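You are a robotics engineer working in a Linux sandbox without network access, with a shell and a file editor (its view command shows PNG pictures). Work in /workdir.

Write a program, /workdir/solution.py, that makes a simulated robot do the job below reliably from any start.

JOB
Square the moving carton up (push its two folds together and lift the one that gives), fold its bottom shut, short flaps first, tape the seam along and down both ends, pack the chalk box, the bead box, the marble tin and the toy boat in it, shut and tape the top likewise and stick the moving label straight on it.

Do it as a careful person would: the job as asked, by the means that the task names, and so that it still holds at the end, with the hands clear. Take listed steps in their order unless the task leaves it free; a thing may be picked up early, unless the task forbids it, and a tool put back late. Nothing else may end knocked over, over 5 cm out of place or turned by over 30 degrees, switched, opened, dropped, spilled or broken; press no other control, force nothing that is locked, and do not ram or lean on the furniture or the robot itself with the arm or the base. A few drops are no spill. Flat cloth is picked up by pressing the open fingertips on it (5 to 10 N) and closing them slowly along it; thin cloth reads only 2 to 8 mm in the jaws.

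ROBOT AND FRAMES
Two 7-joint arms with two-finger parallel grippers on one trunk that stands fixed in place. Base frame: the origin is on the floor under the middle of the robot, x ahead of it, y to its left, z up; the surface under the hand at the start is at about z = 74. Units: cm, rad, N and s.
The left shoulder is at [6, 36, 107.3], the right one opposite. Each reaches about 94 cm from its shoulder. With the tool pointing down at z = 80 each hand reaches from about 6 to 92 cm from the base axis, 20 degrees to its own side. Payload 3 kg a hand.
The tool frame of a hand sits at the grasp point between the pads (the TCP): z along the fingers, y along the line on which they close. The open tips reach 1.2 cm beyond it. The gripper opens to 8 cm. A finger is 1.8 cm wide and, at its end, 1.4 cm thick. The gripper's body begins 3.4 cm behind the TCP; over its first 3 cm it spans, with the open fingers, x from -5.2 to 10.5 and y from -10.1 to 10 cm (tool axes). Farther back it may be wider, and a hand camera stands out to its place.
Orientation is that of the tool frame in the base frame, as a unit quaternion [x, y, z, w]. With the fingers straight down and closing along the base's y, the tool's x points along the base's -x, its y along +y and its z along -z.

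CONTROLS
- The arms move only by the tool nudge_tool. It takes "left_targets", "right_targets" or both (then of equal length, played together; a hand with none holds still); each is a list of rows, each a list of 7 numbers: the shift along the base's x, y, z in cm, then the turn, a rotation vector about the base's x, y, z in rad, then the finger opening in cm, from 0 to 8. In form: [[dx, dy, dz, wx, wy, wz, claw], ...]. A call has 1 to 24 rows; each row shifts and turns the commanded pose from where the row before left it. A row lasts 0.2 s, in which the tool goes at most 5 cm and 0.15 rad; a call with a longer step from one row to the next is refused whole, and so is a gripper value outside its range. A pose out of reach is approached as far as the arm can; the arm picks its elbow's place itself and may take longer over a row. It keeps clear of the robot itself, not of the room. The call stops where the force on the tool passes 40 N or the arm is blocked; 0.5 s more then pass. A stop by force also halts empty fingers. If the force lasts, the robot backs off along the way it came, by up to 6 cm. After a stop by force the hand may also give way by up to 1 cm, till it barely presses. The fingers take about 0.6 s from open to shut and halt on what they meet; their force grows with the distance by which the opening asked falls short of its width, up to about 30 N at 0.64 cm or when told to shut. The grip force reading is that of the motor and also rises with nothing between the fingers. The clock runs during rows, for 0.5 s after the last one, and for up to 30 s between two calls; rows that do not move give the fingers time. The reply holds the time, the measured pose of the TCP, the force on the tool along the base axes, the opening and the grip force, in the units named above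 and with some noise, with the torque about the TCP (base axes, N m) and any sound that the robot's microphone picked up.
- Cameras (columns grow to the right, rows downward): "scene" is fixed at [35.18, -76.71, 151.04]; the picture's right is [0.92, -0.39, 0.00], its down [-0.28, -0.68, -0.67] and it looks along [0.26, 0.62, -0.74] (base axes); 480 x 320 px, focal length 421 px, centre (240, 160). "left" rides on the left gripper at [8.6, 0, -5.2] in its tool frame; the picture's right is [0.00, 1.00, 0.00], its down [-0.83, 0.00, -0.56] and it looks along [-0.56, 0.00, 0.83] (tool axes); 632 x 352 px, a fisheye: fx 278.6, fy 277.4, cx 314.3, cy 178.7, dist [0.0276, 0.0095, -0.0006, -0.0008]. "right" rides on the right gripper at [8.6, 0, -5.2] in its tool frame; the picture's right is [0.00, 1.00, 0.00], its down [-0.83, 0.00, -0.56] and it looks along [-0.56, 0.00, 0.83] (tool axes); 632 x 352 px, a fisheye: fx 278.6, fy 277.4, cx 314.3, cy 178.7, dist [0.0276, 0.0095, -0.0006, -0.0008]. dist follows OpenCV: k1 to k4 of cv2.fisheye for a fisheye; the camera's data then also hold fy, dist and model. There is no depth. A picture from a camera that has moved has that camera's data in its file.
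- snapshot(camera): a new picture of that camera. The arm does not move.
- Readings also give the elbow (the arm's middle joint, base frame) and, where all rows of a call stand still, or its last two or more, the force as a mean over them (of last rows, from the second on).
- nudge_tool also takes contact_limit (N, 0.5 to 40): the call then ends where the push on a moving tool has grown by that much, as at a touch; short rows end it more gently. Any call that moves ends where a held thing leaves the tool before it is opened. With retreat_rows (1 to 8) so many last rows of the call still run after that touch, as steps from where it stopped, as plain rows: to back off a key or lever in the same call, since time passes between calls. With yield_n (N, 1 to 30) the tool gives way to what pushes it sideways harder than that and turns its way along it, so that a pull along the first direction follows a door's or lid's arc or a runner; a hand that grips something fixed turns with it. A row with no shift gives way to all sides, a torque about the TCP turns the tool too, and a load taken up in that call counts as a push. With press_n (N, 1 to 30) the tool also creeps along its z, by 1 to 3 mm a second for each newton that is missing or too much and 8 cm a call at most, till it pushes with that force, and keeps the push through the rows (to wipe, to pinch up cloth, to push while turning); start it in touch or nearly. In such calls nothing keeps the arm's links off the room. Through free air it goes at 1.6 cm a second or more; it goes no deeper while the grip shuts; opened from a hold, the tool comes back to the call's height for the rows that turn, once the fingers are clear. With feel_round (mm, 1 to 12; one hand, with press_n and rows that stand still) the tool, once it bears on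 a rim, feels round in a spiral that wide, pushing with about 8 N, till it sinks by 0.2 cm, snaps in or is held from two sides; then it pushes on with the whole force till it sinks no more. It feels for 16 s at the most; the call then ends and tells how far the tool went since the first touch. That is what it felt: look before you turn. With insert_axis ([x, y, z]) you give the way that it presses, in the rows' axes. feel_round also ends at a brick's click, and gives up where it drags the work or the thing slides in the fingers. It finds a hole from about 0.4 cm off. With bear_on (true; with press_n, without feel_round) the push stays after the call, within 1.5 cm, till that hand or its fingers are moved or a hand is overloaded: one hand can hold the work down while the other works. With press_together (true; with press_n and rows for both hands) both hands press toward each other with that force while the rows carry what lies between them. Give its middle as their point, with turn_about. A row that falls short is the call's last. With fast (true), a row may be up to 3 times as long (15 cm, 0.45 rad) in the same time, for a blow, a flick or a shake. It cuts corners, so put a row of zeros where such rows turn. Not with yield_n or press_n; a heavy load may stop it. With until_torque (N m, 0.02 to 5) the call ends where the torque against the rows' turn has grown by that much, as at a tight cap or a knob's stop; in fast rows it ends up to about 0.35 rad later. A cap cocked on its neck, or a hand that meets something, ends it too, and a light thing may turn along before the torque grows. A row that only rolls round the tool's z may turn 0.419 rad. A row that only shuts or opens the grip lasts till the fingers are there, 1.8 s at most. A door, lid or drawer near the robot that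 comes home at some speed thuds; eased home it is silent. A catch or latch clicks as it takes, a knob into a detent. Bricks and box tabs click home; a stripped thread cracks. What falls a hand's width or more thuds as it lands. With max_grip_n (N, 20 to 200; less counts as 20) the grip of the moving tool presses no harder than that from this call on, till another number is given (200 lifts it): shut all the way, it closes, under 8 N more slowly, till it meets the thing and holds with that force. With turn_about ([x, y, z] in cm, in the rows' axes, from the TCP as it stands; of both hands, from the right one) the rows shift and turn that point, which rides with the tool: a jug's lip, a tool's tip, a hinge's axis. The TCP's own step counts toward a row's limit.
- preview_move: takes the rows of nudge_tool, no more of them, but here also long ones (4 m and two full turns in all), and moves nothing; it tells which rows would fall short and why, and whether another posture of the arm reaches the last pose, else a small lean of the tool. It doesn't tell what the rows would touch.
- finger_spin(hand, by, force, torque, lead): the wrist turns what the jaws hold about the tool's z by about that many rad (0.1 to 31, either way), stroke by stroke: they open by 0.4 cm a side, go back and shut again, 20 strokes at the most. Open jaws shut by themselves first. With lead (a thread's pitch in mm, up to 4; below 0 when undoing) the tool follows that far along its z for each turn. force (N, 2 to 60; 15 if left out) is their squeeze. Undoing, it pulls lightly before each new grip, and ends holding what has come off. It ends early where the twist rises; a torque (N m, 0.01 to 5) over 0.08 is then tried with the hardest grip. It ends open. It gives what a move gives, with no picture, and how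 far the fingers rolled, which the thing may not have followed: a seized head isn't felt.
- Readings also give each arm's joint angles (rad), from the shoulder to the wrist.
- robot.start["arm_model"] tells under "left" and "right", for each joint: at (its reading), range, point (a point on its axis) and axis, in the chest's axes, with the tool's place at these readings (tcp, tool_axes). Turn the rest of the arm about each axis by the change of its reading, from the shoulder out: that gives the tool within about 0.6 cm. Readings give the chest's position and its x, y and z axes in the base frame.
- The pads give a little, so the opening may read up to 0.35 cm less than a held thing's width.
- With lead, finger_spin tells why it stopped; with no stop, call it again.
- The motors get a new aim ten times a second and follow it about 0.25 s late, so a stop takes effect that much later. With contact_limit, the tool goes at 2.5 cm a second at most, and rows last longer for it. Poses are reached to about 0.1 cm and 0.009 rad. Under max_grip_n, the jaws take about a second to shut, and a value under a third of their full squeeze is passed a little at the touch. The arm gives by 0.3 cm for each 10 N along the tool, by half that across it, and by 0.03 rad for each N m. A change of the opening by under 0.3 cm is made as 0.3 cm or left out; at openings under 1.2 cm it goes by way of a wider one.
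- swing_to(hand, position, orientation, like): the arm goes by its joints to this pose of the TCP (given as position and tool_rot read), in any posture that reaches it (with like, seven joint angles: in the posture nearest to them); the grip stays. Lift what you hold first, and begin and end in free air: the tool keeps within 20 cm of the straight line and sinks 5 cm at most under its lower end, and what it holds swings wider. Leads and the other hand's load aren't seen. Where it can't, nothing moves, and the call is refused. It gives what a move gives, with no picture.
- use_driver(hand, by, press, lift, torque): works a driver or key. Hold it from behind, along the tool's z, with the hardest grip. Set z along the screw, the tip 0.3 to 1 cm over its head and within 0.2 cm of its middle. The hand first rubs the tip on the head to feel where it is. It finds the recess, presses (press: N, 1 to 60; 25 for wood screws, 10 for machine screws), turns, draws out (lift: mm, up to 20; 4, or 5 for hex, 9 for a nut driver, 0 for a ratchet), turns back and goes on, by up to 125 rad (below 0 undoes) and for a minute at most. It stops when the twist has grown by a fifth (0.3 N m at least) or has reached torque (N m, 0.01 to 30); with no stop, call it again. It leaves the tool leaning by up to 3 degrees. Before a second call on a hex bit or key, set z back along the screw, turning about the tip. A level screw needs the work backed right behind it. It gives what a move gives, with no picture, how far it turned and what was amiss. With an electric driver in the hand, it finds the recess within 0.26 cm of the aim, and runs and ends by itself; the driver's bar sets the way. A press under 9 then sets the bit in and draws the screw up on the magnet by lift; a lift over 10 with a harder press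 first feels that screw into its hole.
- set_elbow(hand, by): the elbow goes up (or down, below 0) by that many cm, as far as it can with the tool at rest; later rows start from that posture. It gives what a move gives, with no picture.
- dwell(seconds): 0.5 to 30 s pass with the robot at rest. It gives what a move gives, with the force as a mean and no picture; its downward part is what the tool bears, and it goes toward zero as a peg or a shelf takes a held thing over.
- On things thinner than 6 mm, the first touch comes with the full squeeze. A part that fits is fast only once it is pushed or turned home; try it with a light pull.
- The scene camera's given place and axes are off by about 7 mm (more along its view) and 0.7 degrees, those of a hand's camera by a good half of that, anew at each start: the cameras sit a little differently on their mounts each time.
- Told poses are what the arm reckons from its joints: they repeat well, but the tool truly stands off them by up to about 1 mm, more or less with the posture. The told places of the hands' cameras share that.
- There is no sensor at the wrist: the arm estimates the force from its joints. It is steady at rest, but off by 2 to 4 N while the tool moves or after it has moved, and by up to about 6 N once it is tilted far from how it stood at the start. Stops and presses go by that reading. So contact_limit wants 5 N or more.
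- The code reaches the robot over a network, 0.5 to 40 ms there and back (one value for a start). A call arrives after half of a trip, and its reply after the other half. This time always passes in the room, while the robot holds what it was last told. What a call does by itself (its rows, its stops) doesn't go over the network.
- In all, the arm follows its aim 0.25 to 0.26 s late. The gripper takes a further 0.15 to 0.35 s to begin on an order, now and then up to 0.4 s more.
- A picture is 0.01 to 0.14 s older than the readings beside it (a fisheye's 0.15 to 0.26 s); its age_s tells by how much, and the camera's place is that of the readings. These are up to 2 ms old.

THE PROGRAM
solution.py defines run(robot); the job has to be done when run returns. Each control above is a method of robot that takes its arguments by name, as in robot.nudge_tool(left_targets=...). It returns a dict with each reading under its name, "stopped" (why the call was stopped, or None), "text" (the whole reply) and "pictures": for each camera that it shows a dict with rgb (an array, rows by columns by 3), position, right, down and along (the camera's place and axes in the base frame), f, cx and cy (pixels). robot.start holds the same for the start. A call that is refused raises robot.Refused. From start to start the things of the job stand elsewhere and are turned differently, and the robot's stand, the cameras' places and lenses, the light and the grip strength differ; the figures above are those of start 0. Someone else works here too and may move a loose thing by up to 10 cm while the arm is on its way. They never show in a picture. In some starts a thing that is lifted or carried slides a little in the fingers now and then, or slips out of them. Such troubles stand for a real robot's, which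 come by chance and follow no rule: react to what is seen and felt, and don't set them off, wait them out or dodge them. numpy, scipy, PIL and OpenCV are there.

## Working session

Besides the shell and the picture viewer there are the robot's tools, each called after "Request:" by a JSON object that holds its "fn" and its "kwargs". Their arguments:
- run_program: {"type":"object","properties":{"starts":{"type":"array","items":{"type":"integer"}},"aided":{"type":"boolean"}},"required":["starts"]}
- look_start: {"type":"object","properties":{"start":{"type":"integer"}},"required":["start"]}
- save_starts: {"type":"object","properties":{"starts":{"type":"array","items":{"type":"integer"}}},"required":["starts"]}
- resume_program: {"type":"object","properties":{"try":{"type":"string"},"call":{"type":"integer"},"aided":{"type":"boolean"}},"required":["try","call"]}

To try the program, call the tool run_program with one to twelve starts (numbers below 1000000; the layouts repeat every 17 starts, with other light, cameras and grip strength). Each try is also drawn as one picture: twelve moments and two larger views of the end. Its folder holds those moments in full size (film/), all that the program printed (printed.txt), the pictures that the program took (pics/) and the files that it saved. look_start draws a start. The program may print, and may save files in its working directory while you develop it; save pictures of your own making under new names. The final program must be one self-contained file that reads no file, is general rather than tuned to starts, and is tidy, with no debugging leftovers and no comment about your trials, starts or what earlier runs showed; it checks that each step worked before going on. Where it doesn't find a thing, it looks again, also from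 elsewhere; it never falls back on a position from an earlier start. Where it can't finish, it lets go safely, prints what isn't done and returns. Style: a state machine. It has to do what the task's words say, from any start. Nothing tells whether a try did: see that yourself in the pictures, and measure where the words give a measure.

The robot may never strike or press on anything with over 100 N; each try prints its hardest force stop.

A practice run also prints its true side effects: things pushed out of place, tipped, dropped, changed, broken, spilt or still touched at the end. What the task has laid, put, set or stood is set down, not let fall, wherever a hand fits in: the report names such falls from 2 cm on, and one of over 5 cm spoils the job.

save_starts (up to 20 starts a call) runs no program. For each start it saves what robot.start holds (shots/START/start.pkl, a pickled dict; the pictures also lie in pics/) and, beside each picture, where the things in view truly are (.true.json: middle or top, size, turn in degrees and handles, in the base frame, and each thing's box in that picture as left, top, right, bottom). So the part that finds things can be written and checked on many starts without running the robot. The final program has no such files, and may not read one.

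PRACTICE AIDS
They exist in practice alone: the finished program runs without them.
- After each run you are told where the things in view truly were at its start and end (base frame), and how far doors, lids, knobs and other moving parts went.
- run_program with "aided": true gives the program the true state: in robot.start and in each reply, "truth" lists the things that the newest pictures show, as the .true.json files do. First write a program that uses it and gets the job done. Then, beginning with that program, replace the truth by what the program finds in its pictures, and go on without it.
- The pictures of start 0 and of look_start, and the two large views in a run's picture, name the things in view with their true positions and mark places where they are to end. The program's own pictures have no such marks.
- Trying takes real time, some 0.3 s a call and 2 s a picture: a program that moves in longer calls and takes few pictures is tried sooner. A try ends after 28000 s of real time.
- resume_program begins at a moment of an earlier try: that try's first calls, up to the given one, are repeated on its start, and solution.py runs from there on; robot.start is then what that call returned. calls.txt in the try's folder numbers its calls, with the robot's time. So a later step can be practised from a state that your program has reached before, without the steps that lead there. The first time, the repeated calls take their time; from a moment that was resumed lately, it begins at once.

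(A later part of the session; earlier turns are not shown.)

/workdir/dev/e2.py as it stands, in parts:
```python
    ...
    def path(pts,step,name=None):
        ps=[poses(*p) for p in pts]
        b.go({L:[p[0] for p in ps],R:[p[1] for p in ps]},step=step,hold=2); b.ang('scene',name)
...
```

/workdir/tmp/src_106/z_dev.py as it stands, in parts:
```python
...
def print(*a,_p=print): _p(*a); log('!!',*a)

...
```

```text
truly, at the end (base frame, cm): moving carton middle [64.6, -6.7, 79.2], turned -59.0 degrees; moving label middle [55.2, -12.9, 84.5], turned 32.0 degrees; moving carton right top flap middle [61.9, -17.3, 83.9], turned to 89.8 degrees (shut 90.0, open 0.0); moving carton left top flap middle [54.5, -4.6, 83.9], turned to 89.8 degrees (shut 90.0, open 0.0); moving carton front top flap middle [61.3, -8.7, 84.3], turned to 90.1 degrees (shut 90.0, open 0.0); moving carton back top flap middle [55.0, -13.2, 84.3], turned to 90.0 degrees (shut 90.0, open 0.0); moving carton right wall middle [64.0, -20.5, 79.2], turned to 87.7 degrees (shut 90.0, open 0.0); moving carton left wall middle [52.3, -1.4, 79.2], turned to 87.7 degrees (shut 90.0, open 0.0); moving carton back wall middle [51.8, -15.2, 79.2], turned to 92.3 degrees (shut 90.0, open 0.0); red tape gun middle [59.2, -36.3, 78.0], turned 2.0 degrees; small brown play board middle [59.9, -45.3, 74.5], turned -89.0 degrees; label feeder middle [69.5, -53.0, 78.8], turned -89.0 degrees; moving carton leaflet middle [94.8, 1.4, 87.3], turned -88.0 degrees
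truly, parts that move: moving carton back bottom flap turns from 90 (shut) to 0 (open) degrees: 0 at the start, -28.6 to 90 on the way, 90 at the end; moving carton right bottom flap turns from 90 (shut) to 0 (open) degrees: -0 at the start, -1.4 to 97.7 on the way, 89.7 at the end; moving carton front bottom flap turns from 90 (shut) to 0 (open) degrees: 0 at the start, -27.6 to 90 on the way, 90 at the end; moving carton back wall turns from 90 (shut) to 0 (open) degrees: 178 at the start, 76.2 to 178 on the way, 92.3 at the end; moving carton left bottom flap turns from 90 (shut) to 0 (open) degrees: 0 at the start, -0.1 to 97 on the way, 89.7 at the end; moving carton left top flap turns from 90 (shut) to 0 (open) degrees: 0 at the start, -123.5 to 93.5 on the way, 89.8 at the end; moving carton left wall turns from 90 (shut) to 0 (open) degrees: 2 at the start, 2 to 103.8 on the way, 87.7 at the end; moving carton front top flap turns from 90 (shut) to 0 (open) degrees: 0 at the start, -123.5 to 90.2 on the way, 90.1 at the end

start 823456: the program ran to its end; ended at 734 s after 564 calls; force stops 0; side effects: none; picture: runs/107_start823456/film.png
truly, at the start (base frame, cm): moving carton middle [66.1, 11.4, 74.2], turned -84.0 degrees; chalk box middle [54.6, 59.0, 76.4], turned -103.0 degrees; moving carton inside top [61.6, 10.9, 81.8], turned -84.0 degrees; bead box middle [59.3, 36.8, 76.8], turned -103.0 degrees; marble tin middle [60.8, 46.9, 76.8], turned 170.0 degrees; toy boat middle [51.5, 43.7, 77.0], turned -104.0 degrees; moving label middle [72.8, -40.4, 82.6], turned -86.0 degrees; small yellow play board middle [62.4, 47.9, 74.5], turned 170.0 degrees; moving carton back bottom flap middle [58.8, -4.5, 75.1], turned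 to 0.0 degrees (shut 90.0, open 0.0); moving carton front bottom flap middle [57.2, 10.4, 74.2], turned to 0.0 degrees (shut 90.0, open 0.0); moving carton left bottom flap middle [57.3, 14.0, 74.8], turned to 0.0 degrees (shut 90.0, open 0.0); moving carton back wall middle [67.7, -3.6, 75.1], turned to 178.0 degrees (shut 90.0, open 0.0); moving carton left wall middle [65.7, 14.8, 74.8], turned to 2.0 degrees (shut 90.0, open 0.0); red tape gun middle [64.5, -24.6, 78.0], turned 4.0 degrees; moving carton back top flap middle [76.5, -2.6, 75.1], turned to 0.0 degrees (shut 90.0, open 0.0)
truly, at the end (base frame, cm): moving carton middle [63.5, 3.7, 79.2], turned -52.0 degrees; moving label middle [55.0, -3.5, 84.5], turned 38.0 degrees; moving carton right top flap middle [62.0, -7.2, 83.9], turned to 89.9 degrees (shut 90.0, open 0.0); moving carton left top flap middle [53.2, 4.7, 83.9], turned to 89.9 degrees (shut 90.0, open 0.0); moving carton front top flap middle [60.5, 1.4, 84.3], turned to 90.2 degrees (shut 90.0, open 0.0); moving carton back top flap middle [54.8, -3.9, 84.3], turned to 90.1 degrees (shut 90.0, open 0.0); moving carton right wall middle [64.5, -10.1, 79.2], turned to 87.4 degrees (shut 90.0, open 0.0); moving carton left wall middle [50.8, 7.6, 79.2], turned to 87.4 degrees (shut 90.0, open 0.0); moving carton back wall middle [51.8, -6.2, 79.2], turned to 92.6 degrees (shut 90.0, open 0.0); red tape gun middle [64.4, -24.7, 78.0], turned 5.0 degrees; small brown play board middle [65.3, -33.1, 74.5], turned -86.0 degrees; label feeder middle [75.5, -40.2, 78.8], turned -86.0 degrees
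truly, parts that move: moving carton back bottom flap turns from 90 (shut) to 0 (open) degrees: 0 at the start, -24.4 to 90.3 on the way, 90 at the end; moving carton front bottom flap turns from 90 (shut) to 0 (open) degrees: 0 at the start, -26 to 90.3 on the way, 90 at the end; moving carton left bottom flap turns from 90 (shut) to 0 (open) degrees: 0 at the start, -0.3 to 92.3 on the way, 89.7 at the end; moving carton back wall turns from 90 (shut) to 0 (open) degrees: 178 at the start, 76.1 to 178 on the way, 92.6 at the end; moving carton left wall turns from 90 (shut) to 0 (open) degrees: 2 at the start, 2 to 103.9 on the way, 87.4 at the end; moving carton back top flap turns from 90 (shut) to 0 (open) degrees: 0 at the start, -125.6 to 90.3 on the way, 90.1 at the end; moving carton left top flap turns from 90 (shut) to 0 (open) degrees: 0 at the start, -123 to 94.1 on the way, 89.9 at the end; moving carton front top flap turns from 90 (shut) to 0 (open) degrees: 0 at the start, -124 to 90.3 on the way, 90.2 at the end

start 911111: the program ran to its end; ended at 792 s after 598 calls; force stops 0; side effects: none; picture: runs/107_start911111/film.png
truly, at the start (base frame, cm): moving carton middle [62.3, 4.7, 74.2], turned -114.0 degrees; chalk box middle [50.0, 27.3, 76.4], turned -3.0 degrees; moving carton inside top [58.3, 6.5, 81.8], turned -114.0 degrees; bead box middle [71.0, 35.9, 76.8], turned -3.0 degrees; marble tin middle [60.8, 35.5, 76.8], turned -90.0 degrees; toy boat middle [65.6, 26.9, 77.0], turned -4.0 degrees; moving label middle [72.4, -49.0, 82.6], turned -82.0 degrees; red tape gun middle [63.1, -33.8, 78.0], turned 8.0 degrees; moving carton back top flap middle [64.3, -12.6, 75.1], turned to 0.0 degrees (shut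 90.0, open 0.0); moving carton back wall middle [56.2, -9.0, 75.1], turned to 178.0 degrees (shut 90.0, open 0.0); small yellow play board middle [59.5, 36.9, 74.5], turned -90.0 degrees; moving carton back bottom flap middle [48.1, -5.3, 75.1], turned to 0.0 degrees (shut 90.0, open 0.0); small brown play board middle [64.4, -42.3, 74.5], turned -82.0 degrees; moving carton left bottom flap middle [56.0, 11.4, 74.8], turned to 0.0 degrees (shut 90.0, open 0.0); moving carton front top flap middle [70.4, 1.1, 74.2], turned to 0.0 degrees (shut 90.0, open 0.0); label feeder middle [75.0, -48.7, 78.8], turned -82.0 degrees
truly, at the end (base frame, cm): moving carton middle [64.7, 0.4, 79.2], turned -55.0 degrees; moving label middle [56.1, -6.6, 84.5], turned 36.0 degrees; moving carton left top flap middle [54.5, 1.8, 83.9], turned to 89.8 degrees (shut 90.0, open 0.0); moving carton right top flap middle [62.8, -10.4, 83.9], turned to 89.8 degrees (shut 90.0, open 0.0); moving carton front top flap middle [61.6, -1.8, 84.3], turned to 90.1 degrees (shut 90.0, open 0.0); moving carton back top flap middle [55.7, -6.8, 84.3], turned to 90.1 degrees (shut 90.0, open 0.0); moving carton right wall middle [65.1, -13.4, 79.2], turned to 87.4 degrees (shut 90.0, open 0.0); moving carton left wall middle [52.1, 4.8, 79.2], turned to 87.4 degrees (shut 90.0, open 0.0); moving carton back wall middle [52.6, -9.0, 79.2], turned to 92.6 degrees (shut 90.0, open 0.0); red tape gun middle [62.8, -33.7, 78.0], turned 8.0 degrees; small brown play board middle [64.4, -42.3, 74.5], turned -82.0 degrees
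truly, parts that move: moving carton back top flap turns from 90 (shut) to 0 (open) degrees: 0 at the start, -126.8 to 90.3 on the way, 90.1 at the end; moving carton back wall turns from 90 (shut) to 0 (open) degrees: 178 at the start, 77 to 178 on the way, 92.6 at the end; moving carton back bottom flap turns from 90 (shut) to 0 (open) degrees: 0 at the start, -27.2 to 90.1 on the way, 90 at the end; moving carton left bottom flap turns from 90 (shut) to 0 (open) degrees: 0 at the start, -1.5 to 95.8 on the way, 89.7 at the end; moving carton front top flap turns from 90 (shut) to 0 (open) degrees: 0 at the start, -123.8 to 90.3 on the way, 90.1 at the end; moving carton front bottom flap turns from 90 (shut) to 0 (open) degrees: 0 at the start, -27.6 to 90.1 on the way, 89.9 at the end; moving carton left wall turns from 90 (shut) to 0 (open) degrees: 2 at the start, 2 to 103 on the way, 87.4 at the end; moving carton left top flap turns from 90 (shut) to 0 (open) degrees: 0 at the start, -123.1 to 94.1 on the way, 89.8 at the end
In take_toy: what was held has slipped out
```

```bash
cd /workdir; python3 dev/verify.py 107; python3 - <<'E'
import cv2,numpy as np
a,b=cv2.imread('tmp/m1.png'),cv2.imread('tmp/m2.png')
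cv2.imwrite('tmp/m12.png',np.concatenate([a,b],0))
E
ls runs/107_start234567; grep -c . runs/107_start234567/calls.txt; grep -n set_elbow runs/107_start234567/calls.txt
```

```text
calls.txt
film
film.png
pics
printed.txt
solution.py
632
227:227 309.2 s set_elbow
```

View /workdir/tmp/m12.png

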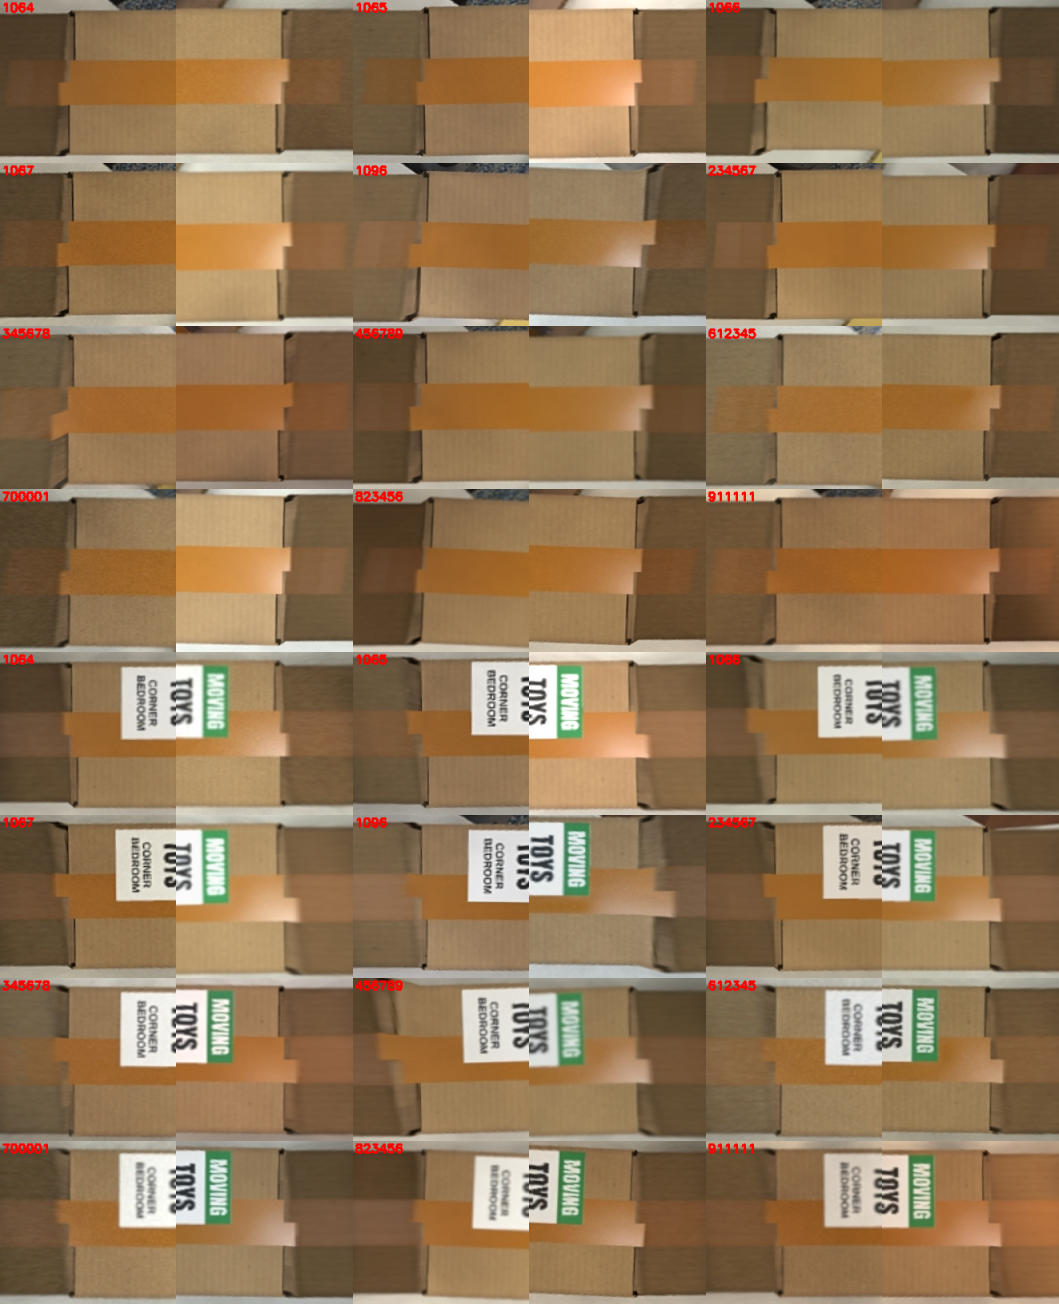

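View /workdir/tmp/m3.png

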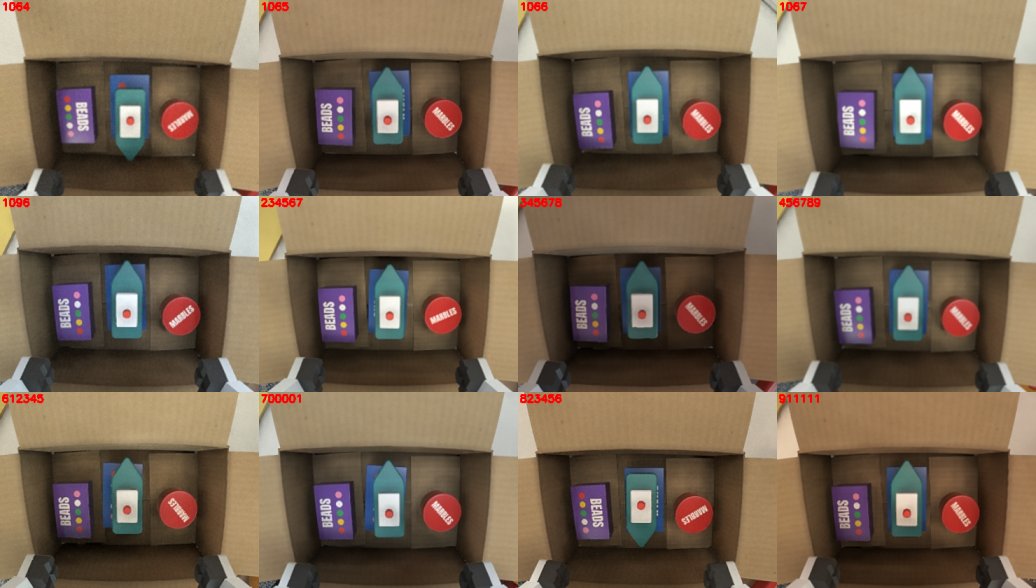

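```bash
cd /workdir; cat > tmp/z.py <<'E'
import glob,cv2,numpy as np,os
num=lambda f:int(os.path.basename(f).split('_')[0])
def crop(f,t):
    im=cv2.imread(f)[20:170,190:440].astype(np.float32)
    im=np.clip(im*140/np.median(im[45:65,70:180,2]),0,255).astype(np.uint8)
    im=cv2.resize(im,None,fx=1.25,fy=1.25); cv2.putText(im,t,(4,16),0,.5,(0,0,255),2); return im
rows=[]
for s in (1067,345678,612345,700001,456789,234567):
    d='runs/107_start%d'%s
    fs=[f for f in sorted(glob.glob(d+'/pics/*.png'),key=num) if num(f)>0]; calls=[l.split()[-1] for l in open(d+'/calls.txt')]
    pairs=[i for i in range(len(fs)-1) if 'left' in fs[i] and num(fs[i+1])==num(fs[i])+1 and 'right' in fs[i+1]]
    n=calls[:calls.index('set_elbow')].count('snapshot'); b=[i for i in pairs if i<n][-2]; t=pairs[-1]
    rows.append(np.concatenate([crop(fs[i+k],'%d %s %s'%(s,w,'LR'[k])) for i,w in((b,'bottom'),(t,'top')) for k in (0,1)],1))
print([(num(fs[i])) for i in pairs])
rows.append(np.concatenate([crop(fs[i+k],'234567 pic %d'%num(fs[i+k])) for i in pairs[-4:-2] for k in (0,1)],1))
cv2.imwrite('tmp/m.png',np.concatenate(rows,0))
E
python3 tmp/z.py; cmp solution.py runs/107_start234567/solution.py && echo same; grep -n -i "debug\|trial\|start [0-9]\|truth\|open(\|pickle\|TODO\|earlier run\|sleep" solution.py; grep -n "^import\|^from" solution.py; head -20 solution.py
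```

```text
[13, 25, 51, 76, 118, 125, 134, 140, 240, 251, 277, 289, 297, 303, 310, 330, 360, 389, 418, 433, 439, 447, 454, 542, 628, 666, 683]
same
1221:        self.todo = [SQUARING, BOTTOM, *(PACKING + toy.name for toy in TOYS), TOP, LABELLING]
1237:        if part in self.todo:
1238:            self.todo.remove(part)
1447:    def check_open(self):
1900:        return "give_up" if self.todo else None
1913:        print("Not done: " + ", ".join(self.todo))
5:from collections import Counter, namedtuple
6:from contextlib import suppress
7:from functools import cache, partial, reduce
8:from itertools import islice, product
10:import cv2
11:import numpy as np
12:from scipy.optimize import least_squares
13:from scipy.sparse import coo_matrix
14:from scipy.sparse.csgraph import dijkstra
15:from scipy.spatial import cKDTree
16:from scipy.spatial.transform import Rotation
"""Squares up a moving carton, tapes its bottom, packs four toys, tapes its top and labels it.

Lengths are in cm and angles in degrees, joint angles in rad. A pose is a pair (position, rotation matrix).
"""
from collections import Counter, namedtuple
from contextlib import suppress
from functools import cache, partial, reduce
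from itertools import islice, product

import cv2
import numpy as np
from scipy.optimize import least_squares
from scipy.sparse import coo_matrix
from scipy.sparse.csgraph import dijkstra
from scipy.spatial import cKDTree
from scipy.spatial.transform import Rotation

LEFT, RIGHT = "left", "right"
HANDS = (LEFT, RIGHT)
SIDE, OTHER = {LEFT: 1, RIGHT: -1}, {LEFT: RIGHT, RIGHT: LEFT}
```

View /workdir/tmp/m.png

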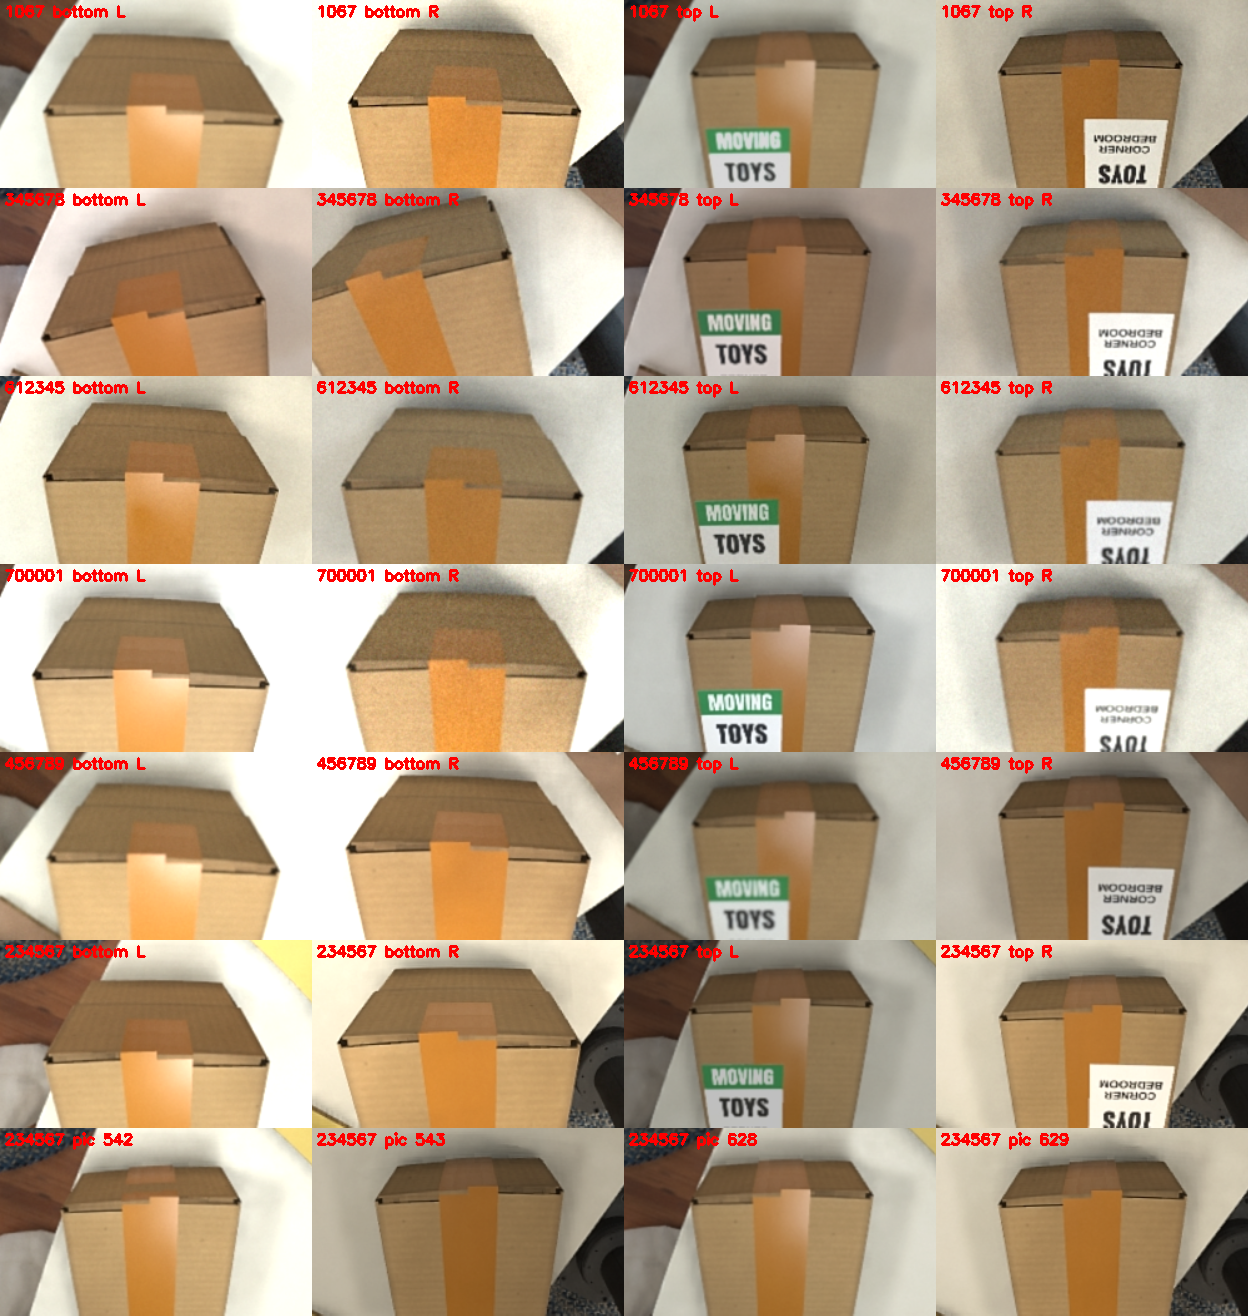

